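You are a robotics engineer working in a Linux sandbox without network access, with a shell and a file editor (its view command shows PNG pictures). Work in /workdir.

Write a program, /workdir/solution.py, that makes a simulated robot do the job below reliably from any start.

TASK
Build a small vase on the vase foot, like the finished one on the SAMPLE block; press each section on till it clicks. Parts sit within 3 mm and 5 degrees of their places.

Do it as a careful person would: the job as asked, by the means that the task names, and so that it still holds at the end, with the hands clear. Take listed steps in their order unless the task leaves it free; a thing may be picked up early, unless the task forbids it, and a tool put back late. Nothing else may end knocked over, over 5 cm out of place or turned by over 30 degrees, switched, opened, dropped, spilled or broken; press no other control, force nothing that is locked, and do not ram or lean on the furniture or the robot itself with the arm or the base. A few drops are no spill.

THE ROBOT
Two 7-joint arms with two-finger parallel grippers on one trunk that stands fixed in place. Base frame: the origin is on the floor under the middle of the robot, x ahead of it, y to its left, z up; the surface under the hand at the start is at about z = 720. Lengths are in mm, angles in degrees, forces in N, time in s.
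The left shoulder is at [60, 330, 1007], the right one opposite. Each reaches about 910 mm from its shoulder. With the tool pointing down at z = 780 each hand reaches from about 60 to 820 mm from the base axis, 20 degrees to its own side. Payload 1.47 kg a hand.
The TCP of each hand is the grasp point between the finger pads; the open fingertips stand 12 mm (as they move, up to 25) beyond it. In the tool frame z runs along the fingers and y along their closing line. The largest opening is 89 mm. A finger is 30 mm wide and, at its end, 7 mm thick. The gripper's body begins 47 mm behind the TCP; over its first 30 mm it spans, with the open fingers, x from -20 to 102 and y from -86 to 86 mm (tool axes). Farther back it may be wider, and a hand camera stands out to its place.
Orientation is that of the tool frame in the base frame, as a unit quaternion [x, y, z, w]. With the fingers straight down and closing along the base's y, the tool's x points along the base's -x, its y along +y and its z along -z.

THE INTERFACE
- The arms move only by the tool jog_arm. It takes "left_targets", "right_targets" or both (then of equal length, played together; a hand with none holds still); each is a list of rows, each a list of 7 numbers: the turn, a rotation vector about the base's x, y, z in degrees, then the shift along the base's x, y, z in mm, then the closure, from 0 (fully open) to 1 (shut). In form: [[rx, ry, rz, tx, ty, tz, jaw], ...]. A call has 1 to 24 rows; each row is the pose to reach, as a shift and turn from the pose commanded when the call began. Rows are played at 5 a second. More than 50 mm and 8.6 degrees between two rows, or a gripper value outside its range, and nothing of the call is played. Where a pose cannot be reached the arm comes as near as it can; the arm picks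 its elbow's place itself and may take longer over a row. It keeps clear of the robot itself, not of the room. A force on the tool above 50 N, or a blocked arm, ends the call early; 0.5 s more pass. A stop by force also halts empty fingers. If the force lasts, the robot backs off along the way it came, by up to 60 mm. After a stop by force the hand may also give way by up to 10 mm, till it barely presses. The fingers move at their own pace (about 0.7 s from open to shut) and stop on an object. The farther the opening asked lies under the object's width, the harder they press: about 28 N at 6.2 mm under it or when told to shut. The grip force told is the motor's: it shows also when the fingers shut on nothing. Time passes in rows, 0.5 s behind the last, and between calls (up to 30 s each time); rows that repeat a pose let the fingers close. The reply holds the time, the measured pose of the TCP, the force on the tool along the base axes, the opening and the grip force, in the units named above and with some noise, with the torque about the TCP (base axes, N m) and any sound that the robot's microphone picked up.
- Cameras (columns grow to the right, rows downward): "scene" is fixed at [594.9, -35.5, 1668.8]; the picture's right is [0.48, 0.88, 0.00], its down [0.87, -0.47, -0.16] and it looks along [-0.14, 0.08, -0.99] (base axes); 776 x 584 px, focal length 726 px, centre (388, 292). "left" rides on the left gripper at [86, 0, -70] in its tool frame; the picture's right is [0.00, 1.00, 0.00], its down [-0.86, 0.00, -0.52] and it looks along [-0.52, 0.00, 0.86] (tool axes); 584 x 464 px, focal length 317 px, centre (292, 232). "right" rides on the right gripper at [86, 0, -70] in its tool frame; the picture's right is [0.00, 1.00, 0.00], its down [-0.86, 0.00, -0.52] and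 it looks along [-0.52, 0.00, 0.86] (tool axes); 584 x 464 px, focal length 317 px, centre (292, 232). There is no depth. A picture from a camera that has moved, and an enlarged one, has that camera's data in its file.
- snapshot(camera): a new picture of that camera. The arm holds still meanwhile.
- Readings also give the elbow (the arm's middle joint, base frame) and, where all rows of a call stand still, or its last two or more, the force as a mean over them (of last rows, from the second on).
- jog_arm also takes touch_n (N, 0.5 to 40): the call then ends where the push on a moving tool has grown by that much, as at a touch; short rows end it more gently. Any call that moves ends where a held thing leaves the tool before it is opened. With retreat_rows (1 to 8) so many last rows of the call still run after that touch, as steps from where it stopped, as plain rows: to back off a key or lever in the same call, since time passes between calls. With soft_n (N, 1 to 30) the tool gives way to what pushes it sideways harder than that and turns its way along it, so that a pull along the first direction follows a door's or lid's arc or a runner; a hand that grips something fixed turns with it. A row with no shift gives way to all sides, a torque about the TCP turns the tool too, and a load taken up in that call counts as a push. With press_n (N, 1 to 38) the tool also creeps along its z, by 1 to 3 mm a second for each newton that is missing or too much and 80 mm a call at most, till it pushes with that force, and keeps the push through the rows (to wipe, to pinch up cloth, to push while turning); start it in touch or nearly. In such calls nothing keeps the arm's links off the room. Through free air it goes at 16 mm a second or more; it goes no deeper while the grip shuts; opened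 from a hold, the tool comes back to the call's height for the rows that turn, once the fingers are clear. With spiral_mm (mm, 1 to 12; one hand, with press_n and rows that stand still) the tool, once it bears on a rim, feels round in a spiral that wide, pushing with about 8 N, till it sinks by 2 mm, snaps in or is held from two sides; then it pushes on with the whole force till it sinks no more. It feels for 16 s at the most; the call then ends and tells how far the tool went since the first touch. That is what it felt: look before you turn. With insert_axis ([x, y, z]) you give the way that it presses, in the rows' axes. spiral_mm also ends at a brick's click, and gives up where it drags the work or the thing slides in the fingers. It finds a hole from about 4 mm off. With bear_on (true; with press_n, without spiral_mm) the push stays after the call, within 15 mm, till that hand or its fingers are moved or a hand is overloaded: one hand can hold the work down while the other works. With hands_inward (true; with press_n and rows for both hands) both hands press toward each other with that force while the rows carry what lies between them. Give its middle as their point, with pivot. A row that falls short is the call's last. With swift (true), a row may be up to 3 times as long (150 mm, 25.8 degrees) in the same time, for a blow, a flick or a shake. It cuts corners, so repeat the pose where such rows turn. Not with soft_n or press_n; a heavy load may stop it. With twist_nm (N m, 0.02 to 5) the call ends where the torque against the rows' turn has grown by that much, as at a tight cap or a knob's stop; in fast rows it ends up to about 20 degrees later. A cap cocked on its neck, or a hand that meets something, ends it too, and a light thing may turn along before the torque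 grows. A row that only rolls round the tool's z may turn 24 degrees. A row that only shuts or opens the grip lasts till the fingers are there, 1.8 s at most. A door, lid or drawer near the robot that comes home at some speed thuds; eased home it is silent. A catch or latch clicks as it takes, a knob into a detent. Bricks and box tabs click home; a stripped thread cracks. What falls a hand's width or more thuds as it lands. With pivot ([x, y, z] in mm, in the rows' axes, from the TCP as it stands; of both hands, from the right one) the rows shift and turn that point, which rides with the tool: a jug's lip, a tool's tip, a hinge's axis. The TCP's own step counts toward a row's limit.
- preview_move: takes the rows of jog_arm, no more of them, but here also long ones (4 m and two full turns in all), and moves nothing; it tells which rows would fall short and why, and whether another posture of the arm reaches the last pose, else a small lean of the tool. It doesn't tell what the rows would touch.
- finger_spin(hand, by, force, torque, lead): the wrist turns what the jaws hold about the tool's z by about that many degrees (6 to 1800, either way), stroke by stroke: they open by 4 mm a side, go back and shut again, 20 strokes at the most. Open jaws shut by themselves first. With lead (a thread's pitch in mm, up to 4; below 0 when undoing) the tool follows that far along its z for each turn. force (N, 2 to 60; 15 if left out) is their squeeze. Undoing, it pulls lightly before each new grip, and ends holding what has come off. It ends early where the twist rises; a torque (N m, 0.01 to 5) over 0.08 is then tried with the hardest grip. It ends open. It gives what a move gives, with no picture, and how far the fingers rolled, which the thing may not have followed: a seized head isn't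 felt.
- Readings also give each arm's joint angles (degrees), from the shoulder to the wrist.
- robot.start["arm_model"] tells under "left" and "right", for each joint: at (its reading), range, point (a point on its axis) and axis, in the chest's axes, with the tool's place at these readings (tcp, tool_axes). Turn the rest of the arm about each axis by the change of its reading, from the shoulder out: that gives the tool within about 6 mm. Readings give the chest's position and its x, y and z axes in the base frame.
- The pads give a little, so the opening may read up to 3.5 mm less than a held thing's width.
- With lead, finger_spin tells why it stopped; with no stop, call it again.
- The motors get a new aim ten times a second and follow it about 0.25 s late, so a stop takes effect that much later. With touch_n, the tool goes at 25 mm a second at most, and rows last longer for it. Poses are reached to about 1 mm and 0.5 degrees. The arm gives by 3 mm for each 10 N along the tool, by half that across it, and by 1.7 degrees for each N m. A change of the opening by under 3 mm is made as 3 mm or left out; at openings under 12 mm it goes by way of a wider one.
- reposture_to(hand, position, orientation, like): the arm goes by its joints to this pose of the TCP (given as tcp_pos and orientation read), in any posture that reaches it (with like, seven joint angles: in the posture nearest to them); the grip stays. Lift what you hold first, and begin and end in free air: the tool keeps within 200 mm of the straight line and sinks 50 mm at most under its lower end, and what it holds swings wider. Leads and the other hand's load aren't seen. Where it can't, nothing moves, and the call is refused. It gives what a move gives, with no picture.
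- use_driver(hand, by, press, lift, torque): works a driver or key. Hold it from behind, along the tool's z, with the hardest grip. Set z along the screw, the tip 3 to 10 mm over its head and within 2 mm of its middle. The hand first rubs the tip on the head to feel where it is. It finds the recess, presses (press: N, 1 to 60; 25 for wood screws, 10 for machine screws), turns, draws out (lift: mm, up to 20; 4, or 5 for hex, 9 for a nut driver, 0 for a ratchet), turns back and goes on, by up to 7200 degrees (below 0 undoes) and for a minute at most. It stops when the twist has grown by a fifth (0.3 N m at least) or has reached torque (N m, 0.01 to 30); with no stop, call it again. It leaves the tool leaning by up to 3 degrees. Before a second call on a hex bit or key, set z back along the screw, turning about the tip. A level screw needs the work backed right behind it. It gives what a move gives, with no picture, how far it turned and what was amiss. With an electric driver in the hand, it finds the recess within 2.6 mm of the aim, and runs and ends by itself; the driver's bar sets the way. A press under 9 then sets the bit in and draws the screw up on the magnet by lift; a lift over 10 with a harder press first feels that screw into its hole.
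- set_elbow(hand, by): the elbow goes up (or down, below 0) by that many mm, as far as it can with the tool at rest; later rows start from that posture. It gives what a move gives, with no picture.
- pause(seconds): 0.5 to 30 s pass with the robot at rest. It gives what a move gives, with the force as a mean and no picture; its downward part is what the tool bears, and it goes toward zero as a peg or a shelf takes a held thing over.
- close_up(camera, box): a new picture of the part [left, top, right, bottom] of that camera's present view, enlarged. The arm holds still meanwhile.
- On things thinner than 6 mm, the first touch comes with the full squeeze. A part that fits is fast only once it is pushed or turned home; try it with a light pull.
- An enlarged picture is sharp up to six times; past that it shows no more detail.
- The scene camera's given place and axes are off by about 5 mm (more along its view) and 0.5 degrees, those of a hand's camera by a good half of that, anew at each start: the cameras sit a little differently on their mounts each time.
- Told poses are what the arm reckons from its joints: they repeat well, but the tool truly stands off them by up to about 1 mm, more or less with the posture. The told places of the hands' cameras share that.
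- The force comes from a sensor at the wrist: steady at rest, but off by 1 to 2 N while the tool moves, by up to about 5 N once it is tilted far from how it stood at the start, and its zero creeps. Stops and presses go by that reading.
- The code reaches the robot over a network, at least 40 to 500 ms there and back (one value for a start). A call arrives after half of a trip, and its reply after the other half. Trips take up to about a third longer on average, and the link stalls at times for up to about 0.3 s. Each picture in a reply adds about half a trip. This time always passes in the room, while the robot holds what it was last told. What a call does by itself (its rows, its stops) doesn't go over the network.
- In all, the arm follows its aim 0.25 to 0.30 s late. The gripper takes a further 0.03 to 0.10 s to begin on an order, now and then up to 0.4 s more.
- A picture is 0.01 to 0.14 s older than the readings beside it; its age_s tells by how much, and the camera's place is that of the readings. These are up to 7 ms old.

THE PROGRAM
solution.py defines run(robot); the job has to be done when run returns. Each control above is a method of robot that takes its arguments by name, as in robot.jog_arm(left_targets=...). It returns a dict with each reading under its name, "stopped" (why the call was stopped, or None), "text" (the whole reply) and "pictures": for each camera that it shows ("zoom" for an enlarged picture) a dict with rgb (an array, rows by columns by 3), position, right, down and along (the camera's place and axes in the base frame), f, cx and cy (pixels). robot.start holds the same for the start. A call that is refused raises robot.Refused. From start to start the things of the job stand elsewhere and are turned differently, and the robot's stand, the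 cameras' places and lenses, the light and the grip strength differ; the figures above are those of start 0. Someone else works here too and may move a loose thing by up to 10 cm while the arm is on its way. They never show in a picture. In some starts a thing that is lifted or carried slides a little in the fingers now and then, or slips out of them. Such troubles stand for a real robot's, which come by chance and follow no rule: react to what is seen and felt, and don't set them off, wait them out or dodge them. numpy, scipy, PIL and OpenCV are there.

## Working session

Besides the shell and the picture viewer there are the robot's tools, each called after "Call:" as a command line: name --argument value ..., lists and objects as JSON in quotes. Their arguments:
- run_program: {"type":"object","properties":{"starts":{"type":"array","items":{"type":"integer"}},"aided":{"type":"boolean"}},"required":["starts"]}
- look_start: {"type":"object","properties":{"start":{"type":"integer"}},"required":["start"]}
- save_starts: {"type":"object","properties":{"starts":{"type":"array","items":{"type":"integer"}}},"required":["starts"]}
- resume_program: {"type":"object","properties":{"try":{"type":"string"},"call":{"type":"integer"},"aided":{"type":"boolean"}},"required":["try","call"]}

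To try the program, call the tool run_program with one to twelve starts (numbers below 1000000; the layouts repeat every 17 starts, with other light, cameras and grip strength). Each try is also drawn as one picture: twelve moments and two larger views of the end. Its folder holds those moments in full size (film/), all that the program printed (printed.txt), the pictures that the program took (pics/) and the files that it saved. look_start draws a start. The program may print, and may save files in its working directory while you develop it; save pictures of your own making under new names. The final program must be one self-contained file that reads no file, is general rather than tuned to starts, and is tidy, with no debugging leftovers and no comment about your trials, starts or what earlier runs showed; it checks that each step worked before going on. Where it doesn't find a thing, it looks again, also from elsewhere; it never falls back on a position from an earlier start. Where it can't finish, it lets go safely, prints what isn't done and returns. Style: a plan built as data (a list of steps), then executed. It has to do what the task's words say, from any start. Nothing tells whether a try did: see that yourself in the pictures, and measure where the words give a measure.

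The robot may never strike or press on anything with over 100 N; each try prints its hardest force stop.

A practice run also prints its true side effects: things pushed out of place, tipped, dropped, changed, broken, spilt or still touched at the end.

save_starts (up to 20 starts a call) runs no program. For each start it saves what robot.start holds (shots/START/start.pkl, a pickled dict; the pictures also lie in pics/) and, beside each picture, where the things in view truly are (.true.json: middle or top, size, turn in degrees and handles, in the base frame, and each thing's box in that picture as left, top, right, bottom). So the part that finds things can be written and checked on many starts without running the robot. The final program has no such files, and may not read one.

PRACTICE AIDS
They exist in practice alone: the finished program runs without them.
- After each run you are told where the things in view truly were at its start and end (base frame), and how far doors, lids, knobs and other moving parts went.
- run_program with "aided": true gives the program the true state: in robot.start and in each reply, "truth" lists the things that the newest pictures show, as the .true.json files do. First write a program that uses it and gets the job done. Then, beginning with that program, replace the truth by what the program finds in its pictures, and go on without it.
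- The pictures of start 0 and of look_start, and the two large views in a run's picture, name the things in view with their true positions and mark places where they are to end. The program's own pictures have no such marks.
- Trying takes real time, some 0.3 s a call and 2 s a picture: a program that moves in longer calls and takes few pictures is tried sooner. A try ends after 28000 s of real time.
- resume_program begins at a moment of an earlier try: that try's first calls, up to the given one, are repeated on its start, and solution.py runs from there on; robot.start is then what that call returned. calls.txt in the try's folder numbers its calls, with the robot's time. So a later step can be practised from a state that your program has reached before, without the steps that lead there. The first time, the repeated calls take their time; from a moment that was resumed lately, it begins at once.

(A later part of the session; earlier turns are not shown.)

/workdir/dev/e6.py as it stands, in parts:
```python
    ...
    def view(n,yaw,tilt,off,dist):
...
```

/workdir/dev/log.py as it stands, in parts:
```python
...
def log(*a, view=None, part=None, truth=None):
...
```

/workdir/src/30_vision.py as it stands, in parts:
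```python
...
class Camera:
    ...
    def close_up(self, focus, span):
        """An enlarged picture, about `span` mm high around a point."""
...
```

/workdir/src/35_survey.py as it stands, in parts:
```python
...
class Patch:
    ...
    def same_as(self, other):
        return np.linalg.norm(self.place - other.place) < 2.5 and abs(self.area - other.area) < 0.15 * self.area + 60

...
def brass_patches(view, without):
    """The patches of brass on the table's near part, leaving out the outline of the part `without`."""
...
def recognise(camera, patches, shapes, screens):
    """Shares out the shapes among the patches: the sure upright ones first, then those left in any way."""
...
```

```bash
cd /workdir && cat src/35_survey.py src/50_arm.py
```

```text
# ---------------------------------------------------------------------------
# What stands where on the bench
# ---------------------------------------------------------------------------

BLOCK_TOP = TABLE_Z + 28.0
SURE, LIKELY = 1.0, 0.8


class Patch:
    """A patch of brass in an overview, with its close-up and the shapes tried on it."""

    def __init__(self, place, span, area):
        self.place, self.span, self.area = place, span, area
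        self.view = None
        self.tried = {}

    def same_as(self, other):
        return np.linalg.norm(self.place - other.place) < 2.5 and abs(self.area - other.area) < 0.15 * self.area + 60

    def fit(self, shape, rest):
        """(score, part) for a shape that rests here in that way."""
        if (shape, rest) not in self.tried:
            middle = self.view.cast(self.view.project(self.place), (TABLE_Z + rest[1]) * UP)
            reach = max(self.span / 2 - shape.radius, 0) + 12
            directions = [0.0] if abs(rest[0]) > 89 else np.arange(0.0, 360, 10)
            score, part = max((match(self.view, resting(shape, middle, rest, direction), reach)
                               for direction in directions), key=lambda found: found[0])
            sharp = refine([self.view], [part], np.array([3, 3, 15, 0, 0, 10.0]))
            level = self.view.cast(self.view.project(sharp.middle), part.middle)
            self.tried[shape, rest] = score + clarity(self.view, sharp), sharp.moved(level - sharp.middle)
        return self.tried[shape, rest]


def brass_patches(view, without):
    """The patches of brass on the table's near part, leaving out the outline of the part `without`."""
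    mask = (view.brass_field > 0).astype(np.uint8)
    if without:
        mask[cv2.dilate(covered(view, without), disc(3 * view.scale)) > 0] = 0
    closed = cv2.morphologyEx(mask, cv2.MORPH_CLOSE, disc(5 * view.scale))
    patches = []
    for outline in cv2.findContours(closed, cv2.RETR_EXTERNAL, cv2.CHAIN_APPROX_NONE)[0]:
        middle, radius = cv2.minEnclosingCircle(outline)
        place = view.cast(np.array(middle), (TABLE_Z + 15) * UP)
        scale = view.f / ((place - view.eye) @ view.axes[:, 2])
        patch = Patch(place, 2 * radius / scale, cv2.contourArea(cv2.convexHull(outline)) / scale ** 2)
        reach = min(np.linalg.norm((place - shoulder_of(side))[:2]) for side in SIDES)
        if 70 < patch.area < 14000 and patch.span < 260 and reach < 920 and place[0] > 100:
            patches.append(patch)
    return patches


def disc(radius):
    return cv2.getStructuringElement(cv2.MORPH_ELLIPSE, (2 * round(radius) + 1,) * 2)


def find_sample(view):
    """The finished vase on its block, or None: the best fit among the big patches that border on wood."""
    shape, found = vase(len(SECTIONS)), [(0.3, None)]
    for patch in brass_patches(view, None):
        if patch.area > 1800:
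            middle = view.cast(view.project(patch.place), (BLOCK_TOP + 100) * UP)
            score, part = match(view, match(view, Part(shape, middle - 100 * UP), 70)[1], 20)
            around = np.round(view.project(part.base + 38 * heading(np.arange(0.0, 360, 10)))).astype(int)
            columns, rows = np.clip(around, 0, view.size - 1).T
            if view.wood[rows, columns].mean() > 0.12:
                found.append((score, part))
    return max(found, key=lambda entry: entry[0])[1]


def find_clutter(view):
    """Places of low things that are not of brass: what is wooden, or far darker or brighter than the table."""
    grey = np.log(cv2.GaussianBlur(view.rgb.mean(2), (0, 0), 1.0) + 8)
    window = np.ones((round(45 * view.scale),) * 2, np.uint8)
    odd = np.maximum(cv2.morphologyEx(grey, cv2.MORPH_BLACKHAT, window), cv2.morphologyEx(grey, cv2.MORPH_TOPHAT, window))
    near_brass = cv2.dilate(view.brass_field, disc(24 * view.scale)) > 0
    mask = cv2.morphologyEx((view.wood & (grey > grey.mean() - 1) | (odd > 0.65) & ~near_brass).astype(np.uint8), cv2.MORPH_OPEN, disc(1))
    return view.cast(np.stack([columns, rows], 1), (CLUTTER_TOP - 8) * UP)


class Bench:
    """What is known of the table: the loose sections, the vase so far, the sample and the clutter."""

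    def __init__(self, robot):
        self.scene = Camera(robot, "scene")
        self.built = 1
        self.loose, self.stack, self.sample = {}, None, None
        self.clutter = None
        self.places = []
        self.patches = []
        self.errors = []

    def corrected(self, points):
        """Points from the scene camera, less the error that the hand cameras found in it nearby."""
        if not self.errors:
            return points
        places, errors = np.array(self.errors).transpose(1, 0, 2)
        weights = 1 / (np.sum((points[..., None, :2] - places[:, :2]) ** 2, -1) + 60.0 ** 2)
        return points + weights @ (errors * [1, 1, 0]) / weights.sum(-1, keepdims=True)

    def note(self, part):
        """Takes in a hand camera's measure of a loose section or of the vase's top."""
        old = self.loose.get(part.shape) or self.top
        error = (part.middle - old.middle) * [1, 1, 0]
        if np.linalg.norm(error) < (8 if self.errors else 25):
            self.errors.append((old.middle, self.corrected(old.middle) - old.middle + error))
        if part.shape in self.loose:
            self.loose[part.shape] = part
        else:
            self.stack = self.stack.moved(error)

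    @property
    def top(self):
        """The uppermost section of the vase so far."""
        return Part(SECTIONS[self.built - 1], self.stack.at(LEVELS[self.built - 1]))

    def survey(self):
        """Finds everything anew in the scene camera's picture; the arms must be out of the way."""
        view = self.scene.overview()
        sample = find_sample(view)
        self.patches = [next((old for old in self.patches if old.same_as(patch)), patch)
                        for patch in brass_patches(view, sample)]
        found = recognise(self.scene, self.patches, [vase(self.built), *SECTIONS[self.built:]], [sample] if sample else [])
        found = {shape: part.moved(self.corrected(part.middle) - part.middle) for shape, part in found.items()}
        self.stack = found.pop(vase(self.built), None)
        self.loose = found
        self.places += [part.middle for part in found.values()
                        if all(np.linalg.norm((part.middle - place)[:2]) > 20 for place in self.places)]
        if sample:
            self.sample = Part(sample.shape, self.corrected(sample.base))
        free = np.ones(MAP_CELLS, bool)
        free[map_cells(self.corrected(find_clutter(view)))] = False
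        self.clutter = ndimage.distance_transform_edt(free) * MAP_CELL

    def obstacles(self, without=None):
        """Everything on the table but the loose section `without`."""
        doubt = 3.0 if self.errors else 15.0
        columns = [part.column(doubt) for shape, part in self.loose.items() if shape is not without]
        for whole in (self.stack, self.sample):
            if whole:
                columns += [[*whole.base[:2], SECTIONS[k].radius + doubt, whole.base[2] + LEVELS[k] + SECTIONS[k].height]
                            for k in (0, 2, 3, 4, 7, 8) if LEVELS[k] < whole.shape.seat]
                columns.append([*whole.base[:2], 13 + doubt, whole.top[2]])
        return Obstacles(np.array(columns).reshape(-1, 4), self.clutter)


def recognise(camera, patches, shapes, screens):
    """Shares out the shapes among the patches: the sure upright ones first, then those left in any way."""
    for patch in patches:
        if patch.view is None:
            patch.view = camera.close_up(patch.place, max(1.3 * patch.span, 120))
            patch.view.screens += screens
    found = {}

    def share_out(fits, least):
        for score, part in sorted(fits, key=lambda fit: -fit[0]):
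            apart = all(np.linalg.norm((part.middle - other.middle)[:2]) > 0.75 * (part.shape.radius + other.shape.radius)
                        for other in found.values())
            if score > least and apart and part.shape not in found:
                found[part.shape] = part

    def explained(patch):
        return any(np.linalg.norm(patch.view.project(part.middle) - patch.view.project(patch.place)) / patch.view.scale
                   + patch.span / 2 < max(part.shape.radius, part.shape.height / 2) + 14 for part in found.values())

    share_out([patch.fit(shape, shape.rests[0]) for patch in patches for shape in shapes], SURE)
    share_out([patch.fit(shape, rest) for patch in patches if not explained(patch)
               for shape in shapes if shape not in found
               for rest in (shape.rests if shape in SECTIONS else shape.rests[:1])], LIKELY)
    return found


# ---------------------------------------------------------------------------
# One arm with its hand and camera
# ---------------------------------------------------------------------------

@dataclass
class Fingers:
    """The two fingers, as something that hides things from the hand's camera."""
    position: np.ndarray
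    axes: np.ndarray
    opening: float

    def hides(self, points, eye):
        rays = points[:, None] + unit(eye - points)[:, None] * np.arange(0.5, 90, 1.0)[:, None]
        x, y, z = np.moveaxis((rays - self.position) @ self.axes, -1, 0)
        back, aside = finger_tip(self.opening) - z, np.abs(y) - self.opening / 2
        return ((np.abs(x) < PAD_HALF_WIDTH + 1) & (back > -1) & (aside > -0.6) & (aside < 8.5 + 0.35 * back)).any(1)


class HandCamera(Camera):
    """A hand's camera; its place is reckoned from the hand's, with the error of its mount once that is measured."""

    def __init__(self, arm):
        super().__init__(arm.robot, arm.side)
        self.arm = arm
        self.place = (np.array(self.lens["position"]) - arm.position) @ arm.axes
        self.axes = arm.axes.T @ camera_axes(self.lens)
        self.mount, self.calibrated = np.zeros(6), False

    def view_from(self, picture, position, axes, focus):
        view = View(picture, position + axes @ self.place, axes @ self.axes, focus).remounted(self.mount)
        view.screens.append(Fingers(position, axes, self.arm.opening))
        if self.arm.held:
            view.screens.append(self.arm.held.carried_to(position, axes))
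        return view

    def view_of(self, picture, focus):
        return self.view_from(picture, self.arm.position, camera_axes(picture) @ self.axes.T, focus)

    def foreseen(self, focus):
        return self.view_from(self.lens, self.arm.position, self.arm.axes, focus)


class Arm:
    def __init__(self, robot, side):
        self.robot, self.side = robot, side
        self.reply = robot.start
        self.asked_opening = MAX_OPENING
        self.yaw = 0.0
        self.held = None
        self.clicks = 0
        self.parked = False
        self.camera = HandCamera(self)

    def reading(self, name):
        return np.array(self.reply[f"{self.side}_{name}"], float)

    @property
    def position(self):
        return self.reading("tcp_pos")

    @property
    def axes(self):
        return Rotation.from_quat(self.reading("orientation")).as_matrix()

    @property
    def opening(self):
        return float(self.reading("gripper_width"))

    @property
    def force(self):
        return self.reading("wrist_force")

    @property
    def pose(self):
        axes = self.axes
        yaw = self.yaw + wrap(azimuth(axes[:, 1]) + 90 - self.yaw)
        return np.array([*self.position, yaw, np.degrees(np.arctan2(axes[2, 0], -axes[2, 2]))])

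    @property
    def load(self):
        """The held part, in the base frame."""
        return self.held.carried_to(self.position, self.axes)

    def take(self, reply):
        self.reply = reply
        self.yaw = self.pose[3]
        self.clicks += any(sound in str(reply.get("heard")) for sound in ("snap", "click"))

    def jog(self, rows, **options):
        """Plays rows of (turn, shift); tells whether they ran to their end."""
        jaw = float(np.clip(1 - self.asked_opening / MAX_OPENING, 0, 1))
        targets = [[*map(float, row), jaw] for row in rows]
        self.parked = False
        self.take(self.robot.jog_arm(**{f"{self.side}_targets": targets}, **options))
        return not self.reply["stopped"] and "out of reach" not in self.reply["text"]

    def move(self, waypoints, step=40.0, **options):
        """Goes through the waypoints in straight lines; tells whether it got there."""
        corners = [self.pose, *np.reshape(waypoints, (-1, 5))]
        poses = np.concatenate([between(a, b, step, 7.0) for a, b in zip(corners, corners[1:])] + [corners[-1][None]])
        for first in range(0, len(poses), 22):
            part = poses[first:first + 22]
            turns = Rotation.from_matrix(tool_axes(part) @ self.axes.T).as_rotvec(degrees=True)
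            if not self.jog(np.hstack([turns, part[:, :3] - self.position]), **options):
                return False
        return True

    def nudge(self, shift, step=20.0, **options):
        """Shifts the hand's aim without turning it, which also works while it bears on something."""
        count = int(np.clip(np.ceil(np.linalg.norm(shift) / step), 1, 22))
        return self.jog([[0, 0, 0, *(np.array(shift) * min(k / count, 1))] for k in range(1, count + 3)], **options)

    def set_opening(self, opening):
        self.asked_opening = min(opening, MAX_OPENING)
        self.jog([[0] * 6] * 3)

    def reposture(self, pose):
        """Goes by the joints to a pose high above the table, elbow up and wrist unwound."""
        outward = azimuth(pose[:3] - shoulder_of(self.side)) * -SIDES[self.side]
        self.yaw = pose[3]
        self.take(self.robot.reposture_to(
            hand=self.side, position=pose[:3].tolist(), like=[float(outward), -20, 0, 118, 0, 85, 0],
            orientation=Rotation.from_matrix(tool_axes(pose)).as_quat().tolist()))
```

```bash
cd /workdir && cat src/60_grips.py src/70_skills.py dev/log.py dev/lib.py dev/mk.sh
```

```text
# ---------------------------------------------------------------------------
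# Grips, and the choice among them
# ---------------------------------------------------------------------------

SPIGOT, GIRTH, ENDS = "spigot", "girth", "ends"


def is_upright(part):
    return part.lean < 10


def direction_of(part):
    """The azimuth that the top of a lying part points to; 0 for one that stands on either end."""
    return 0.0 if abs(part.axis[2]) > 0.98 else azimuth(part.axis)


def grip_width(shape, style):
    return {SPIGOT: 2 * shape.spigot, GIRTH: 2 * shape.radius, ENDS: shape.height}[style]


def spare_opening(part, style):
    """The fingers come down close beside an upright spigot, so that they meet its seat."""
    return 3.2 if style == SPIGOT and is_upright(part) else 12.0


def grip_poses(part, style, yaws, tilts):
    """The hand's poses for a style of grip."""
    poses = np.column_stack([np.zeros((len(yaws), 3)), yaws, tilts])
    axes, shape = tool_axes(poses), part.shape
    tip = finger_tip(grip_width(shape, style))
    if style == SPIGOT:
        up = part.axis @ axes
        slant = np.degrees(np.arctan2(up[:, 0], -up[:, 2]))
        inset = np.interp(slant, [5, 10, 20, 30, 45, 80], [PAD_HALF_WIDTH, 9, 5, 3, 0, -9])
        point = part.at(shape.seat + (0.0 if is_upright(part) else 0.7))
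        in_tool = [-PAD_HALF_WIDTH, 0, tip] + inset[:, None] * np.cross(up, [0, 1, 0])
    else:
        point = part.middle if style == ENDS else part.at(shape.outer[shape.outer[:, 0].argmax(), 1])
        sine, cosine = np.abs(np.sin(np.radians(tilts))) + 1e-6, np.cos(np.radians(tilts))
        room = point[2] - part.skin()[:, 2].min() - (5 if is_upright(part) else 1.8)
        aside = np.clip((8 * cosine + PAD_HALF_WIDTH * sine - room) / sine, 0, 9)
        depth = np.minimum((room - (PAD_HALF_WIDTH - aside) * sine) / cosine, 15)
        in_tool = np.column_stack([-np.sign(tilts) * aside, 0 * depth, tip - depth])
    return shifted(poses, point - np.einsum("nij,nj->ni", axes, in_tool))


def holding_poses(held, place, yaws, elevation=90.0):
    """The hand's poses that bring the base of a held part to a place, its axis at that elevation."""
    tilt = np.degrees(np.arctan2(held.axis[0], -held.axis[2])) + elevation - 90
    poses = np.column_stack([np.zeros((len(yaws), 3)), yaws, np.full(len(yaws), tilt)])
    return shifted(poses, place - tool_axes(poses) @ held.base)


def load_spheres(held):
    """Rows of (x, y, z, radius) that enclose a held part."""
    skin = held.skin().reshape(len(held.shape.outer), -1, 3)[[0, -4, -1]].reshape(-1, 3)
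    return np.column_stack([skin[::2], np.ones(len(skin[::2]))])


def yaws_about(side, place):
    return azimuth(place - shoulder_of(side)) + np.arange(-165.0, 181, 15)


@dataclass
class Grip:
    """A way to take a part as it was seen."""
    side: str
    style: str
    part: Part
    pose: np.ndarray
    cost: float

    @property
    def width(self):
        return grip_width(self.part.shape, self.style)

    @property
    def opening(self):
        return self.width + spare_opening(self.part, self.style)

    @property
    def held(self):
        return self.part.seen_from(self.pose[:3], tool_axes(self.pose))

    def pose_for(self, part):
        """The pose for the same grip on the part as it is seen now."""
        yaw = self.pose[3] + wrap(direction_of(part) - direction_of(self.part))
        return grip_poses(part, self.style, np.array([yaw]), self.pose[4:])[0]


def possible_grips(side, part, style, obstacles):
    """The grips of a style that this hand can reach, the best one for each lean of the fingers."""
    outward = azimuth(part.middle - shoulder_of(side))
    if abs(part.axis[2]) > 0.98:
        yaws = yaws_about(side, part.middle)
        tilts = [0.0, 12, 20, 28, 36, 44] if part.shape is not MOUTH else [12.0, 20, 28, 36, 44]
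    else:
        turns = np.array({SPIGOT: [0], GIRTH: [0, 180], ENDS: [-90, 90]}[style])
        yaws = outward + wrap(direction_of(part) + turns - outward)
        tilts = [90 - part.lean] if style == SPIGOT else [-25.0, -12, 0, 12, 24, 36, 48]
    spheres = hand_spheres(grip_width(part.shape, style) + spare_opening(part, style))
    grips = []
    for tilt in tilts:
        poses = grip_poses(part, style, yaws, np.full(len(yaws), tilt))
        costs = np.maximum(*(obstacles.cost(side, shifted(poses, UP * rise), spheres) for rise in (0, TRAVEL_HEIGHT)))
        costs += abs(tilt) / 15 + np.abs(yaws - outward) / 200
        if np.isfinite(costs.min()):
            grips.append(Grip(side, style, part, poses[costs.argmin()], costs.min()))
    return grips


def mounting_style(shape):
    return GIRTH if shape is MOUTH else SPIGOT


def best_yaw(side, held, width, place, obstacles, elevation=90.0):
    """(cost, yaw) for the hand that lowers a held part to a place."""
    yaws = yaws_about(side, place)
    poses = holding_poses(held, place, yaws, elevation)
    costs = np.maximum(*(obstacles.cost(side, shifted(poses, UP * rise), hand_spheres(width + 8)) for rise in (0, 35)))
    costs += np.abs(yaws - azimuth(place - shoulder_of(side))) / 200
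    return costs.min(), yaws[costs.argmin()]


# ---------------------------------------------------------------------------
# The work
# ---------------------------------------------------------------------------

CLEAR_ENOUGH = 0.25
MOST_PRESS = 36.0

# (yaw from straight out, tilt, camera's angle off the vertical, distance)
CALIBRATION_VIEWS = [(0, 0, 25, 200), (-90, 0, 10, 190), (-90, 0, 38, 140), (-40, 28, 0, 190), (0, 28, 12, 135),
                     (40, 28, -8, 160), (90, 0, 38, 140), (90, 0, 10, 190)]


class Builder:
    def __init__(self, robot):
        self.robot = robot
        self.arms = {side: Arm(robot, side) for side in SIDES}
        self.bench = Bench(robot)
        self.rng = np.random.default_rng(0)
        self.working = None

    # --- getting about ---

    def travel(self, arm, goal):
        """Takes the hand, and what it holds, to a pose through free air."""
        spheres = hand_spheres(arm.opening)
        if arm.held:
            spheres = np.vstack([spheres, load_spheres(arm.held)])
        obstacles = self.bench.obstacles(arm.held and arm.held.shape)
        route = find_route(arm.side, arm.pose, goal, spheres, obstacles, bool(arm.held), self.rng)
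        if route is None:
            raise Trouble(f"the {arm.side} hand has no clear way")
        self.go(arm, route, 25.0 if arm.held else 40.0)

    def go(self, arm, waypoints, step=20.0, **options):
        if not arm.move(waypoints, step, **options):
            raise Trouble(f"the {arm.side} hand stopped short: {arm.reply['stopped'] or 'out of reach'}")

    def settle(self, arm, pose, within=0.3):
        """Goes to a pose close by, and corrects what the joints' friction leaves."""
        for _ in range(4):
            self.go(arm, pose, 8.0)
            if np.linalg.norm((arm.position - pose[:3])[:2]) < within:
                break

    def park(self, arm):
        if arm.parked:
            return
        if self.bench.clutter is None:
            arm.nudge(UP * max(1100 - arm.position[2], 0), 40.0)
        else:
            self.travel(arm, parking_pose(arm.side))
        if self.bench.clutter is None or np.abs(arm.reading("joint angles")[[2, 4, 6]]).max() > 25:
            arm.reposture(parking_pose(arm.side))
        arm.parked = True

    # --- looking ---

    def look_over(self, *wanted):
        """Surveys the bench with both hands out of the way."""
        for arm in self.arms.values():
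            self.park(arm)
        self.bench.survey()
        log("survey", {s.name: (p.middle.round(), p.lean.round()) for s, p in self.bench.loose.items()},
            self.bench.stack and self.bench.stack.base)
        if not self.bench.stack or any(shape not in self.bench.loose for shape in wanted):
            raise Trouble("not everything is in sight")

    def sight(self, arm, part, reach):
        """Finds a part in a close-up of the hand's camera, within `reach` of where it should be: (view, part)."""
        view = arm.camera.close_up(part.middle, 2.6 * part.shape.radius + 2 * reach + 12)
        alone = reach > 10 and part.base[2] < TABLE_Z + 20
        turns = [0] if abs(part.axis[2]) > 0.98 else [-8, -4, 0, 4, 8]
        found = max((match(view, part.moved(0, UP * turn), reach, alone) for turn in turns), key=lambda fit: fit[0])[1]
        sharp = refine([view], [found], np.array([3, 3, 3, 0, 0, 5.0]))
        log("sight", part.shape.name, sharp.base, sharp.base - part.base, clarity(view, sharp), view=view, part=sharp)
        if clarity(view, sharp) < CLEAR_ENOUGH:
            raise Trouble(f"the {part.shape.name} is not where it was")
        return view, sharp

    def level(self, view, part, height):
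        """The part, moved along the line of sight until its middle is at that height."""
        return part.moved(view.cast(view.project(part.middle), height * UP) - part.middle)

    def viewpoint(self, arm, near, part):
        """A pose beside `near` from which the camera sees a part whole and from well above."""
        ways = heading(near[3] + np.arange(0.0, 360, 45))
        poses = np.array([shifted(near, way * aside + UP * rise) for way in [0 * UP, *ways]
                          for aside in (35, 60) for rise in (15, 45)])
        spheres = hand_spheres(arm.opening)
        if arm.held:
            spheres = np.vstack([spheres, load_spheres(arm.held)])
        obstacles = self.bench.obstacles(arm.held and arm.held.shape)
        poses[:, 2] += np.maximum(TRAVEL_HEIGHT - obstacles.check(arm.side, poses, spheres)[2], 0)
        costs = obstacles.cost(arm.side, poses, spheres)
        for k in np.nonzero(np.isfinite(costs))[0]:
            view = arm.camera.view_from(arm.camera.lens, poses[k, :3], tool_axes(poses[k]), part.middle)
            around = part.top + (part.shape.radius + 8) * heading(np.arange(0.0, 360, 15))
            shown = (np.abs(view.project(around) - view.size / 2) < view.size / 2).all(1)
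            for screen in view.screens:
                shown &= ~screen.hides(around, view.eye)
            costs[k] += 12 * (1 - shown.mean()) + angle_between(unit(view.eye - part.top), UP) / 12
        if not np.isfinite(costs.min()):
            raise Trouble(f"the {arm.side} camera cannot get a view of the {part.shape.name}")
        return poses[costs.argmin()]

    def approach(self, arm, part, pose_over):
        """Brings the hand to `pose_over(part)`, measuring the part on the way and from there."""
        self.travel(arm, self.viewpoint(arm, pose_over(part), part))
        if arm.held:
            self.check_load(arm)
        first_view, first = self.sight(arm, part, 14)
        part = self.level(first_view, first, part.middle[2])
        self.bench.note(part)
        self.travel(arm, pose_over(part))
        if arm.held:
            self.check_load(arm)
        view, second = self.sight(arm, part, 3)
        slack = np.array([2, 2, 2, *[0.0 if abs(part.axis[2]) > 0.98 else 3.0] * 2, 3])
        part = refine([first_view, view], [first, second], slack, (0.4, 0.4))
        log("both", part.base, part.axis, clarity(first_view, part), clarity(view, part), truth=part.shape.name)
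        if min(clarity(first_view, part), clarity(view, part)) < 0.8 * CLEAR_ENOUGH:
            raise Trouble(f"the {part.shape.name} has moved")
        return part

    def calibrate(self, arm):
        """Measures how the hand's camera sits on its mount, by looking at one upright part from several sides."""
        def poses_around(part):
            yaw, tilt, slant, distance = np.array(CALIBRATION_VIEWS, float).T
            yaw += azimuth(part.base - shoulder_of(arm.side))
            eyes = part.top + distance[:, None] * (heading(yaw) * np.sin(np.radians(slant))[:, None]
                                                   + UP * np.cos(np.radians(slant))[:, None])
            poses = np.column_stack([eyes, yaw, tilt])
            poses = shifted(poses, -tool_axes(poses) @ arm.camera.place)
            strain, gap, height = self.bench.obstacles().check(arm.side, poses, hand_spheres(arm.opening))
            return poses[(strain < 0.85) & (gap > 8) & (height > 35)]

        arm.set_opening(MAX_OPENING)
        upright = [part for part in [*self.bench.loose.values(), self.bench.top] if is_upright(part)]
        part = max(upright, key=lambda part: len(poses_around(part)) + (part.shape in (CUP, SHOULDER, CONE)) * 1.5
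                   + self.rng.random())
        height, views, fits = part.base[2], [], []
        for k in range(len(CALIBRATION_VIEWS)):
            poses = poses_around(part)
            if k >= len(poses):
                break
            self.travel(arm, poses[k])
            view, fit = self.sight(arm, part, 9 if views else 26)
            part = part if views else self.level(view, fit, part.middle[2])
            views.append(view)
            fits.append(fit)
        if len(views) < 3:
            raise Trouble(f"the {arm.side} camera has too few views of the {part.shape.name}")
        mount, part = fit_mount(views, fits, height)
        misses = [np.linalg.norm(view.remounted(mount).project(part.top) - view.project(fit.top)) / view.scale
                  for view, fit in zip(views, fits)]
        log("mount", mount, part.base, np.array(misses), truth=part.shape.name)
        if max(misses) > 1.5:
            raise Trouble(f"the {part.shape.name} has moved")
        arm.camera.mount, arm.camera.calibrated = mount, True
        self.bench.note(part)

    def check_load(self, arm):
        """Looks at the held part and takes note of how it lies between the fingers."""
        load = arm.load
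        view = arm.camera.close_up(load.middle, 2.6 * load.shape.radius + 30)
        view.screens.pop()
        found = match(view, load, 3, False, unit(view.eye - load.middle))[1]
        found = refine([view], [found], np.array([1, 0.5, 1, 1, 2, 0]), frame=arm.axes)
        held = found.seen_from(arm.position, arm.axes)
        log("load", held.base - arm.held.base, held.axis - arm.held.axis, clarity(view, load), clarity(view, found),
            arm.opening, view=view, part=found)

    # --- handling ---

    def pick(self, grip):
        """Takes a part off the table and lifts it."""
        arm, shape = self.arms[grip.side], grip.part.shape
        arm.set_opening(max(grip.opening, 50))

        def pose_over(part):
            return shifted(grip.pose_for(part), UP * (part.column()[3] - self.lowest_point(grip, part) + 14))

        part = self.approach(arm, grip.part, pose_over)
        self.grasp(arm, grip, part)
        self.go(arm, shifted(arm.pose, UP * TRAVEL_HEIGHT), 15.0)

    def lowest_point(self, grip, part):
        pose = grip.pose_for(part)
        x, _, z = tool_axes(pose)[2]
        return pose[2] + z * finger_tip(grip.width) - abs(x) * PAD_HALF_WIDTH

    def grasp(self, arm, grip, part):
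        """Lowers the open fingers around a part from just above it, and closes them."""
        pose, shape = grip.pose_for(part), part.shape
        arm.asked_opening = grip.opening
        above = part.column()[3] - self.lowest_point(grip, part) + 3
        self.settle(arm, shifted(pose, UP * above))
        if grip.style == SPIGOT and is_upright(part):
            self.go(arm, shifted(pose, UP * 3), 2.0, touch_n=4)
            arm.nudge(pose[:3] - arm.position - UP * 4, 0.5, touch_n=2.5)
            log("seat", arm.position - pose[:3], arm.force, arm.reply["stopped"])
            if not arm.reply["stopped"] or abs(arm.position[2] - pose[2]) > 3:
                raise Trouble(f"the fingers did not meet the seat of the {shape.name}")
        else:
            self.go(arm, pose, 2.5, touch_n=4)
        arm.set_opening(0)
        log("grip", arm.opening, grip.width, arm.position - pose[:3], arm.force, arm.reading("finger_force"))
        if not -2.5 < arm.opening - grip.width < (4 if shape is MOUTH else 1.5):
            raise Trouble(f"the fingers did not close on the {shape.name} as they should")
        held = part.seen_from(arm.position, arm.axes)
        arm.held = held.moved([0, -held.middle[1], 0])
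        self.working = arm

    def choose_mount(self, part):
        """The best grip with which one hand can take a part and set it on the vase, or None."""
        obstacles = self.bench.obstacles(part.shape)
        place = self.bench.top.at(self.bench.top.shape.seat)
        options = []
        for side, arm in self.arms.items():
            for grip in possible_grips(side, part, mounting_style(part.shape), obstacles):
                cost = grip.cost + best_yaw(side, grip.held, grip.width, place, obstacles)[0]
                options.append((cost + 1.5 * (not arm.camera.calibrated), grip))
        cost, grip = min(options, key=lambda option: option[0], default=(np.inf, None))
        log("choose", cost, grip and (grip.side, grip.pose))
        return grip if np.isfinite(cost) else None

    def put_on(self, shape):
        """Sets a section on the spigot of the one before it."""
        while True:
            self.look_over(shape)
            grip = self.choose_mount(self.bench.loose[shape])
            if grip is None:
                raise Trouble("no grip")
            arm = self.arms[grip.side]
            if arm.camera.calibrated:
                break
            self.calibrate(arm)
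        self.pick(grip)
        top = self.bench.top
        yaw = best_yaw(arm.side, arm.held, grip.width, top.at(top.shape.seat), self.bench.obstacles(shape))[1]

        def pose_over(top, rise=12.0):
            return holding_poses(arm.held, top.top + UP * rise, [yaw])[0]

        top = self.approach(arm, top, pose_over)
        self.settle(arm, pose_over(top, 5))
        self.settle(arm, pose_over(top, 2))
        log("over", arm.position - pose_over(top, 2)[:3], arm.force)
        self.unloaded = arm.force
        arm.nudge(-UP * 11.5, 0.55, touch_n=3.5)
        depth = top.top[2] - arm.load.base[2]
        log("entered", depth, arm.position - pose_over(top, 2)[:3], arm.force - self.unloaded, arm.reply["stopped"], arm.reply.get("heard"))
        if depth < 4.5:
            raise Trouble(f"the {shape.name} did not slide onto the {top.shape.name}")
        self.bench.built += 1
        self.bench.stack = Part(vase(self.bench.built), self.bench.stack.base)
        del self.bench.loose[shape]

    def press_home(self, shape):
        """Presses the uppermost section down until it clicks, and lets go."""
        arm = self.working
        start, clicks, aim = arm.position, arm.clicks, np.zeros(3)
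        for _ in range(16):
            push = arm.force - self.unloaded
            log("  press", arm.position - start, push, arm.reply.get("heard"), arm.opening)
            if arm.clicks > clicks or push[2] > MOST_PRESS:
                break
            shift = (start - arm.position) * [0.7, 0.7, 0] - 2.2 * UP
            aim += shift
            arm.nudge(shift, 1.2)
        arm.nudge(-aim + UP * (arm.position[2] - start[2]), 4.0)
        log("eased", arm.position - start, arm.force - self.unloaded)
        arm.set_opening(arm.opening + 9)
        arm.held = None
        self.go(arm, shifted(arm.pose, UP * 25), 8.0)
        self.sight(arm, self.bench.top, 3)
        if arm.clicks == clicks:
            raise Trouble(f"the {shape.name} did not click")


PLAN = [(action, shape) for shape in SECTIONS[1:] for action in (Builder.put_on, Builder.press_home)]


def run(robot):
    builder = Builder(robot)
    for action, shape in PLAN:
        log("=====", action.__name__, shape.name)
        try:
            action(builder, shape)
        except Trouble as trouble:
            print("trouble:", trouble)
            return
    for arm in builder.arms.values():
        builder.park(arm)

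# ---- development only ----
import pickle as _pk
from PIL import Image as _Im
np.set_printoptions(precision=2, suppress=True, linewidth=170)
_n = [0]; _R = [None]; _T = {}; _time = [0]
def _overlay(view, part, size=464):
    im = view.rgb.astype(np.uint8).copy()
    uv = view.project(view.edges_of(part, 1.0)[0])
    for u in uv: cv2.circle(im, tuple(int(x) for x in np.round(u * 16)), 14, (255, 0, 0), -1, cv2.LINE_AA, 4)
    return im
def log(*a, view=None, part=None, truth=None):
    a = [round(float(x), 2) if isinstance(x, (float, np.floating)) else x for x in a]
    if view is not None:
        _n[0] += 1; _Im.fromarray(_overlay(view, part)).save(f'fit{_n[0]:03d}.jpg', quality=88); a.append(f'#{_n[0]}')
        if a[0] == 'load':
            v = copy(view); v.fields = {}; v.rgb = view.rgb.astype(np.uint8)
            _pk.dump(dict(rgb=v.rgb, f=v.f, centre=v.centre, eye=v.eye, axes=v.axes, fingers=vars(v.screens[0]), name=part.shape.name, base=part.base, axis=part.axis, truth=_T.get(part.shape.name)), open(f'load{_n[0]:03d}.pkl', 'wb'))
    if truth and truth in _T: a += ['TRUE', _T[truth]['centre'], _T[truth]['tilt']]
    print(f'[{_time[0]:.0f}s c{_R[0].n}]', *[str(x).replace('array', '').replace('np.float64', '') for x in a], flush=True)
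class _Spy:
    def __init__(s, r): s.r = r; s.n = 0; s.start = r.start; s.Refused = r.Refused
    def __getattr__(s, k):
        f = getattr(s.r, k)
        def g(**kw):
            s.n += 1; rep = f(**kw); _time[0] = rep.get('time_s', _time[0])
            for t in rep.get('truth') or []: _T[t['name']] = t
            if rep.get('heard') or (rep.get('stopped') and 'as much as was asked' not in rep['stopped']): print(f'    !! c{s.n}', k, rep.get('heard'), rep.get('stopped'))
            return rep
        return g
_run = run
def run(robot):
    _R[0] = _Spy(robot); _run(_R[0])
import sys,pickle,time,glob,json
from PIL import Image
for f in sorted(glob.glob('src/*.py')): exec(compile(open(f).read(),f,'exec'))
np.set_printoptions(precision=2,suppress=True,linewidth=170)
S={s.name:s for s in SECTIONS}
def plainview(p,focus): return View(p,np.array(p['position'],float),np.stack([p['right'],p['down'],p['along']],1),np.array(focus,float))
def overlay(view,parts,size=400):
    im=view.rgb.astype(np.uint8).copy(); allp=[]
    for part in parts:
        uv=view.project(view.edges_of(part,1.0)[0]); allp.append(uv)
    uv=np.concatenate(allp); c=(uv.min(0)+uv.max(0))/2; h=(uv.max(0)-uv.min(0)).max()*.62; k=size/2/h
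    im=cv2.warpAffine(im,np.array([[k,0,size/2-k*c[0]],[0,k,size/2-k*c[1]]]),(size,size),flags=cv2.INTER_CUBIC)
    for u in (uv-c)*k+size/2: cv2.circle(im,tuple(int(x) for x in np.round(u*16)),14,(255,0,0),-1,cv2.LINE_AA,4)
    return im
def sheet(ims,f,k=4):
    ims=list(ims)
    while len(ims)%k: ims.append(ims[0]*0)
    Image.fromarray(np.vstack([np.hstack(ims[i:i+k]) for i in range(0,len(ims),k)])).save(f)
cd /workdir && cat src/*.py dev/log.py > solution.py && python3 -c "import ast;ast.parse(open('solution.py').read())" && wc -l solution.py
```

```bash
cd /workdir && ls runs runs/010_start0 runs/010_start0/pics && cat runs/010_start0/printed.txt && tail -30 runs/010_start0/calls.txt | cut -c1-200
```

```text
runs:
002_start0
003_start0
004_start0
005_start0
006_start0
007_start0
008_start17
008_start18
008_start19
008_start20
008_start21
008_start22
008_start23
008_start24
008_start25
008_start26
008_start27
008_start28
009_start29
009_start30
009_start31
009_start32
009_start33
010_start0

runs/010_start0:
calls.txt
film
film.png
fit001.jpg
fit002.jpg
fit003.jpg
fit004.jpg
fit005.jpg
fit006.jpg
fit007.jpg
fit008.jpg
fit009.jpg
fit010.jpg
fit011.jpg
fit012.jpg
fit013.jpg
fit014.jpg
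load010.pkl
load012.pkl
pics
printed.txt
solution.py

runs/010_start0/pics:
000_left.json
000_left.png
000_right.json
000_right.png
000_scene.json
000_scene.png
007_scene.json
007_scene.png
008_zoom.json
008_zoom.png
009_zoom.json
009_zoom.png
010_zoom.json
010_zoom.png
011_zoom.json
011_zoom.png
012_zoom.json
012_zoom.png
013_zoom.json
013_zoom.png
014_zoom.json
014_zoom.png
015_zoom.json
015_zoom.png
016_zoom.json
016_zoom.png
022_zoom.json
022_zoom.png
025_zoom.json
025_zoom.png
027_zoom.json
027_zoom.png
029_zoom.json
029_zoom.png
032_zoom.json
032_zoom.png
035_zoom.json
035_zoom.png
037_zoom.json
037_zoom.png
042_scene.json
042_scene.png
047_zoom.json
047_zoom.png
049_zoom.json
049_zoom.png
062_zoom.json
062_zoom.png
063_zoom.json
063_zoom.png
066_zoom.json
066_zoom.png
067_zoom.json
067_zoom.png
090_zoom.json
090_zoom.png
094_scene.json
094_scene.png
[0s c0] ===== put_on lower belly cup
[11s c14] survey {'fluted mouth': (([525.,  81., 734.]), (0.0)), 'neck bead': (([561., 172., 733.]), (0.0)), 'neck cone': (([751.,  53., 740.]), (0.0)), 'lower belly cup': (([ 337., -130.,  736.]), (0.0)), 'belly ring': (([638.,  26., 736.]), (0.0)), 'shoulder ring': (([ 440., -191.,  736.]), (0.0)), 'neck collar': (([ 543., -197.,  733.]), (0.0)), 'throat tube': (([527.,   3., 731.]), (89.0))} [548.8  -67.14 720.  ]
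[11s c14] choose 2.15 ('left', ([ 336.81, -130.12,  765.93,  -58.97,    0.  ]))
[31s c18] sight shoulder ring [ 442.42 -190.12  720.75] [2.38 1.26 0.75] 0.53 #1
[35s c20] sight shoulder ring [ 441.8  -190.93  720.52] [-0.45 -1.08  0.52] 0.5 #2
[36s c22] sight shoulder ring [ 440.54 -190.69  720.91] [-1.71 -0.84  0.91] 0.54 #3
[40s c24] sight shoulder ring [ 441.73 -190.03  720.95] [-0.53 -0.18  0.95] 0.41 #4
[44s c26] sight shoulder ring [ 441.57 -189.65  720.12] [-0.68  0.2   0.12] 0.5 #5
[46s c28] sight shoulder ring [ 442.62 -189.45  720.94] [0.37 0.4  0.94] 0.56 #6
[48s c30] sight shoulder ring [ 441.8  -189.41  720.15] [-0.45  0.45  0.15] 0.48 #7
[48s c30] mount [-0.58  0.75  1.09  0.24  0.23  0.36] [ 441.62 -190.04  719.51] [0.29 0.31 0.09 0.17 0.41 0.03 0.19] TRUE [443.0, -190.0, 736.0] 0
[59s c34] survey {'fluted mouth': (([527.,  83., 734.]), (0.0)), 'neck bead': (([562., 173., 733.]), (0.0)), 'neck cone': (([753.,  55., 740.]), (0.0)), 'lower belly cup': (([ 338., -129.,  736.]), (0.0)), 'belly ring': (([640.,  27., 736.]), (0.0)), 'shoulder ring': (([ 442., -190.,  736.]), (0.0)), 'neck collar': (([ 544., -196.,  733.]), (0.0)), 'throat tube': (([529.,   4., 731.]), (89.0))} [550.39 -65.8  720.  ]
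[59s c34] choose 0.64 ('left', ([ 338.4 , -128.78,  765.93,  -58.75,    0.  ]))
[70s c38] sight lower belly cup [ 337.43 -127.45  720.13] [-0.97  1.33  0.13] 0.52 #8
[71s c40] sight lower belly cup [ 337.71 -127.18  719.69] [ 0.29  0.27 -0.31] 0.6 #9
[71s c40] both [ 337.56 -127.32  719.79] [0. 0. 1.] 0.5 0.55 TRUE [339.0, -127.0, 736.0] 0
[81s c46] seat [ 0.74 -0.48 -1.02] [ 0.  -0.1  0.3] stopped in row 12 (left hand): the force on the tool changed by as much as was asked; the commanded pose now lies on the row's line, as far along as the tool got
[82s c47] grip 49.6 50.0 [-0.16  0.02 -0.12] [0.3 0.6 2.9] 27.6
[87s c50] load [-0.74  0.11 -0.2 ] [0. 0. 0.] 0.18 0.54 49.6 #10
[87s c51] sight vase foot [552.42 -65.75 720.24] [2.03 0.05 0.24] 0.47 #11
[89s c53] load [-0.66  0.1  -0.2 ] [0. 0. 0.] 0.19 0.51 49.6 #12
[89s c54] sight vase foot [552.49 -65.82 719.86] [ 0.11 -0.09 -0.14] 0.5 #13
[89s c54] both [552.42 -65.73 719.74] [0. 0. 1.] 0.47 0.5 TRUE [553.0, -65.0, 737.0] 0
[97s c61] over [-0.13 -0.12  0.05] [ 0.2 -0.3 -0.6]
[102s c62] entered 6.65 [ 0.27 -0.22 -8.65] [0.3 0.  0.9] stopped in row 21 (left hand): the force on the tool changed by as much as was asked; the commanded pose now lies on the row's line, as far along as the tool got None
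[102s c62] ===== press_home lower belly cup
[102s c62]   press [0. 0. 0.] [0.3 0.  0.9] None 49.6
[103s c63]   press [ 0.2 -0.2 -0.1] [0.7 0.3 3.4] None 49.6
[105s c64]   press [ 0.2 -0.3 -0.1] [-0.6  1.   6.5] None 49.6
[106s c65]   press [ 0.4 -0.4 -0.2] [-1.7  2.4  9.5] None 49.6
[108s c66]   press [ 0.5 -0.5 -0.3] [-1.6  2.3 12. ] None 49.6
[109s c67]   press [ 0.9 -0.8 -0.6] [-3.1  3.2 16. ] None 49.6
[111s c68]   press [ 0.9 -0.8 -0.7] [-2.2  2.5 17.2] None 49.6
    !! c69 jog_arm snap None
[112s c69]   press [ 0.3 -0.1 -1.6] [-1.8  3.  20.1] snap 49.6
[114s c70] eased [-0.2  0.2 -1.3] [ 0.7 -0.2  0.9]
[117s c73] sight lower belly cup [551.76 -65.25 745.5 ] [-0.62  0.48 -0.3 ] 0.55 #14
[117s c73] ===== put_on belly ring
[124s c76] survey {'fluted mouth': (([528.,  83., 734.]), (0.0)), 'neck bead': (([563., 174., 733.]), (0.0)), 'neck cone': (([754.,  55., 740.]), (0.0)), 'belly ring': (([641.,  27., 736.]), (0.0)), 'shoulder ring': (([ 442., -190.,  736.]), (0.0)), 'neck collar': (([ 545., -196.,  733.]), (0.0)), 'throat tube': (([530.,   5., 731.]), (89.0))} None
trouble: not everything is in sight
47 82.4 s jog_arm
48 84.0 s jog_arm
49 86.7 s jog_arm
50 86.8 s close_up
51 87.2 s close_up
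52 89.0 s jog_arm
53 89.2 s close_up
54 89.5 s close_up
55 90.9 s jog_arm
56 92.0 s jog_arm
57 93.0 s jog_arm
58 94.0 s jog_arm
59 95.1 s jog_arm
60 96.1 s jog_arm
61 97.1 s jog_arm
62 101.9 s jog_arm
63 103.4 s jog_arm
64 104.9 s jog_arm
65 106.3 s jog_arm
66 107.7 s jog_arm
67 109.2 s jog_arm
68 110.6 s jog_arm
69 112.0 s jog_arm
70 113.9 s jog_arm
71 115.3 s jog_arm
72 116.9 s jog_arm
73 117.0 s close_up
74 122.6 s jog_arm
75 124.4 s jog_arm
76 124.5 s snapshot
```

```bash
cd /workdir && python3 - <<'E'
import re
p='src/35_survey.py'; s=open(p).read()
s=s.replace('''    def same_as(self, other):
        return np.linalg.norm(self.place - other.place) < 2.5 and abs(self.area - other.area) < 0.15 * self.area + 60

''','')
s=s.replace('''        self.patches = [next((old for old in self.patches if old.same_as(patch)), patch)
                        for patch in brass_patches(view, sample)]
        found = recognise(self.scene, self.patches, [vase''','''        found = recognise(self.scene, brass_patches(view, sample), [vase''')
s=s.replace("        self.patches = []\n","")
s=s.replace('''        if patch.view is None:
            patch.view = camera.close_up(patch.place, max(1.3 * patch.span, 120))
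            patch.view.screens += screens
''','''        patch.view = camera.close_up(patch.place, max(1.3 * patch.span, 120))
        patch.view.screens += screens
''')
s=s.replace('''                found[part.shape] = part

''','''                found[part.shape] = part
                log("   found", part.shape.name, score)

''')
open(p,'w').write(s)
E
sh dev/mk.sh
```

```text
1436 solution.py
```

Call:
run_program --starts '[0]' --aided true

```text
start 0: the program ran to its end; ended at 378 s after 247 calls; force stops 0; side effects: bud collar is still touched; picture: runs/011_start0/film.png
truly, at the start (base frame, mm): vase foot middle [553.0, -65.0, 737.0], turned -129.0 degrees; lower belly cup middle [339.0, -127.0, 736.0], turned 4.0 degrees; belly ring middle [644.0, 28.0, 736.0], turned -171.0 degrees; shoulder ring middle [443.0, -190.0, 736.0], turned -16.0 degrees; neck cone middle [759.0, 55.0, 740.0], turned 25.0 degrees; neck collar middle [546.0, -196.0, 733.0], turned -120.0 degrees; neck bead middle [567.0, 176.0, 733.0], turned -70.0 degrees; throat tube middle [532.0, 6.0, 730.0], turned 103.0 degrees; fluted mouth middle [531.0, 85.0, 734.0], turned 49.0 degrees; small sample vase middle [679.0, -85.0, 857.0], turned -135.0 degrees; hammer middle [658.0, -276.0, 736.0], turned -127.0 degrees; sample block middle [679.0, -85.0, 734.0], turned -135.0 degrees; marker pen middle [757.0, -360.0, 729.0], turned -120.0 degrees
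truly, at the end (base frame, mm): vase foot middle [553.0, -66.0, 737.0], turned -128.0 degrees; lower belly cup middle [553.0, -66.0, 762.0], turned 9.0 degrees; belly ring middle [553.0, -66.0, 785.0], turned 163.0 degrees; shoulder ring middle [553.0, -66.0, 809.0], turned -16.0 degrees; neck cone middle [553.0, -66.0, 837.0], turned -22.0 degrees; neck collar middle [546.0, -197.0, 733.0], turned -120.0 degrees; neck bead middle [567.0, 176.0, 733.0], turned -70.0 degrees; throat tube middle [532.0, 6.0, 730.0], turned 103.0 degrees; fluted mouth middle [531.0, 85.0, 734.0], turned 49.0 degrees; hammer middle [658.0, -276.0, 736.0], turned -127.0 degrees; sample block middle [679.0, -85.0, 734.0], turned -135.0 degrees; small sample vase middle [679.0, -85.0, 857.0], turned -135.0 degrees; spanner middle [827.0, -49.0, 725.0], turned -130.0 degrees; punch block middle [940.0, -134.0, 746.0], turned -135.0 degrees
4] [-0.3 -0.1  0.8] stopped in row 15 (left hand): the force on the tool changed by as much as was asked; the commanded pose now lies on the row's line, as far along as the tool got
[308s c202] grip 14.4 15.14 [-0.31  0.44 -0.84] [-0.2 -0.1  0.9] 27.3
[312s c205] load [ 0.26  0.21 -0.46] [ 0.01 -0.    0.  ] 0.42 0.48 14.4 #31
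[312s c206] sight shoulder ring [552.57 -66.24 792.45] [ 0.23  0.47 -0.1 ] 0.45 #32
[315s c208] load [ 0.14  0.17 -0.4 ] [ 0.01 -0.    0.  ] 0.45 0.48 14.4 #33
[315s c209] sight shoulder ring [552.04 -66.8  792.93] [-0.52 -0.54  0.38] 0.54 #34
[315s c209] both [552.55 -66.26 792.24] [0. 0. 1.] 0.45 0.22 TRUE [553.0, -66.0, 809.0] 0
[322s c215] over [ 0.08 -0.47  0.06] [ 0.3  0.3 -0.5]
[326s c216] entered 5.55 [-0.02 -0.27 -7.54] [-0.5 -0.4  1.3] stopped in row 19 (left hand): the force on the tool changed by as much as was asked; the commanded pose now lies on the row's line, as far along as the tool got None
[326s c216] ===== press_home neck cone
[326s c216]   press [0. 0. 0.] [-0.5 -0.4  1.3] None 14.4
[328s c217]   press [ 0.1 -0.2 -0.1] [-0.8  0.3  4.2] None 14.4
[329s c218]   press [ 0.3 -0.6 -0.2] [-1.5  0.9  7.1] None 14.4
[330s c219]   press [ 0.3 -0.3 -0.3] [-0.9  0.   9.2] None 14.4
[332s c220]   press [ 0.5 -0.6 -0.3] [-1.8  0.8 11.9] None 14.4
[333s c221]   press [ 0.4 -0.9 -0.5] [-1.7  1.3 16. ] None 14.4
    !! c222 jog_arm snap None
[335s c222]   press [ 0.  -0.3 -1.4] [-1.9  1.4 17.1] snap 14.4
[336s c223] eased [ 0.1  0.  -1.4] [ 0.  -0.9  0.9]
[339s c226] sight neck cone [552.67 -66.91 817.82] [ 0.11 -0.66  1.42] 0.42 #35
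[339s c226] ===== put_on neck collar
[352s c235]    found fluted mouth 1.53
[352s c235]    found neck bead 1.38
[352s c235]    found neck collar 1.08
[352s c235]    found throat tube 1.19
[352s c235]    found vase 0.97
[352s c235] survey {'fluted mouth': (([530.,  83., 734.]), (0.0)), 'neck bead': (([565., 173., 733.]), (0.0)), 'neck collar': (([ 546., -196.,  733.]), (0.0)), 'throat tube': (([531.,   5., 731.]), (89.0))} [552.63 -66.79 720.  ]
[352s c235] choose 2.51 ('left', ([ 547.14, -197.41,  765.56,  -47.27,   12.  ]))
[366s c239] sight neck collar [ 545.1  -197.15  719.48] [-0.54 -1.36 -0.52] 0.49 #36
[367s c241] sight neck collar [ 544.52 -196.7   719.38] [-0.66  0.53 -0.62] 0.56 #37
[367s c241] both [ 545.21 -197.33  721.03] [0. 0. 1.] 0.48 0.5 TRUE [546.0, -196.0, 733.0] 0
[378s c247] seat [-0.2  -0.05 -3.79] [0.6 0.6 1.3] None
trouble: the fingers did not meet the seat of the neck collar
```

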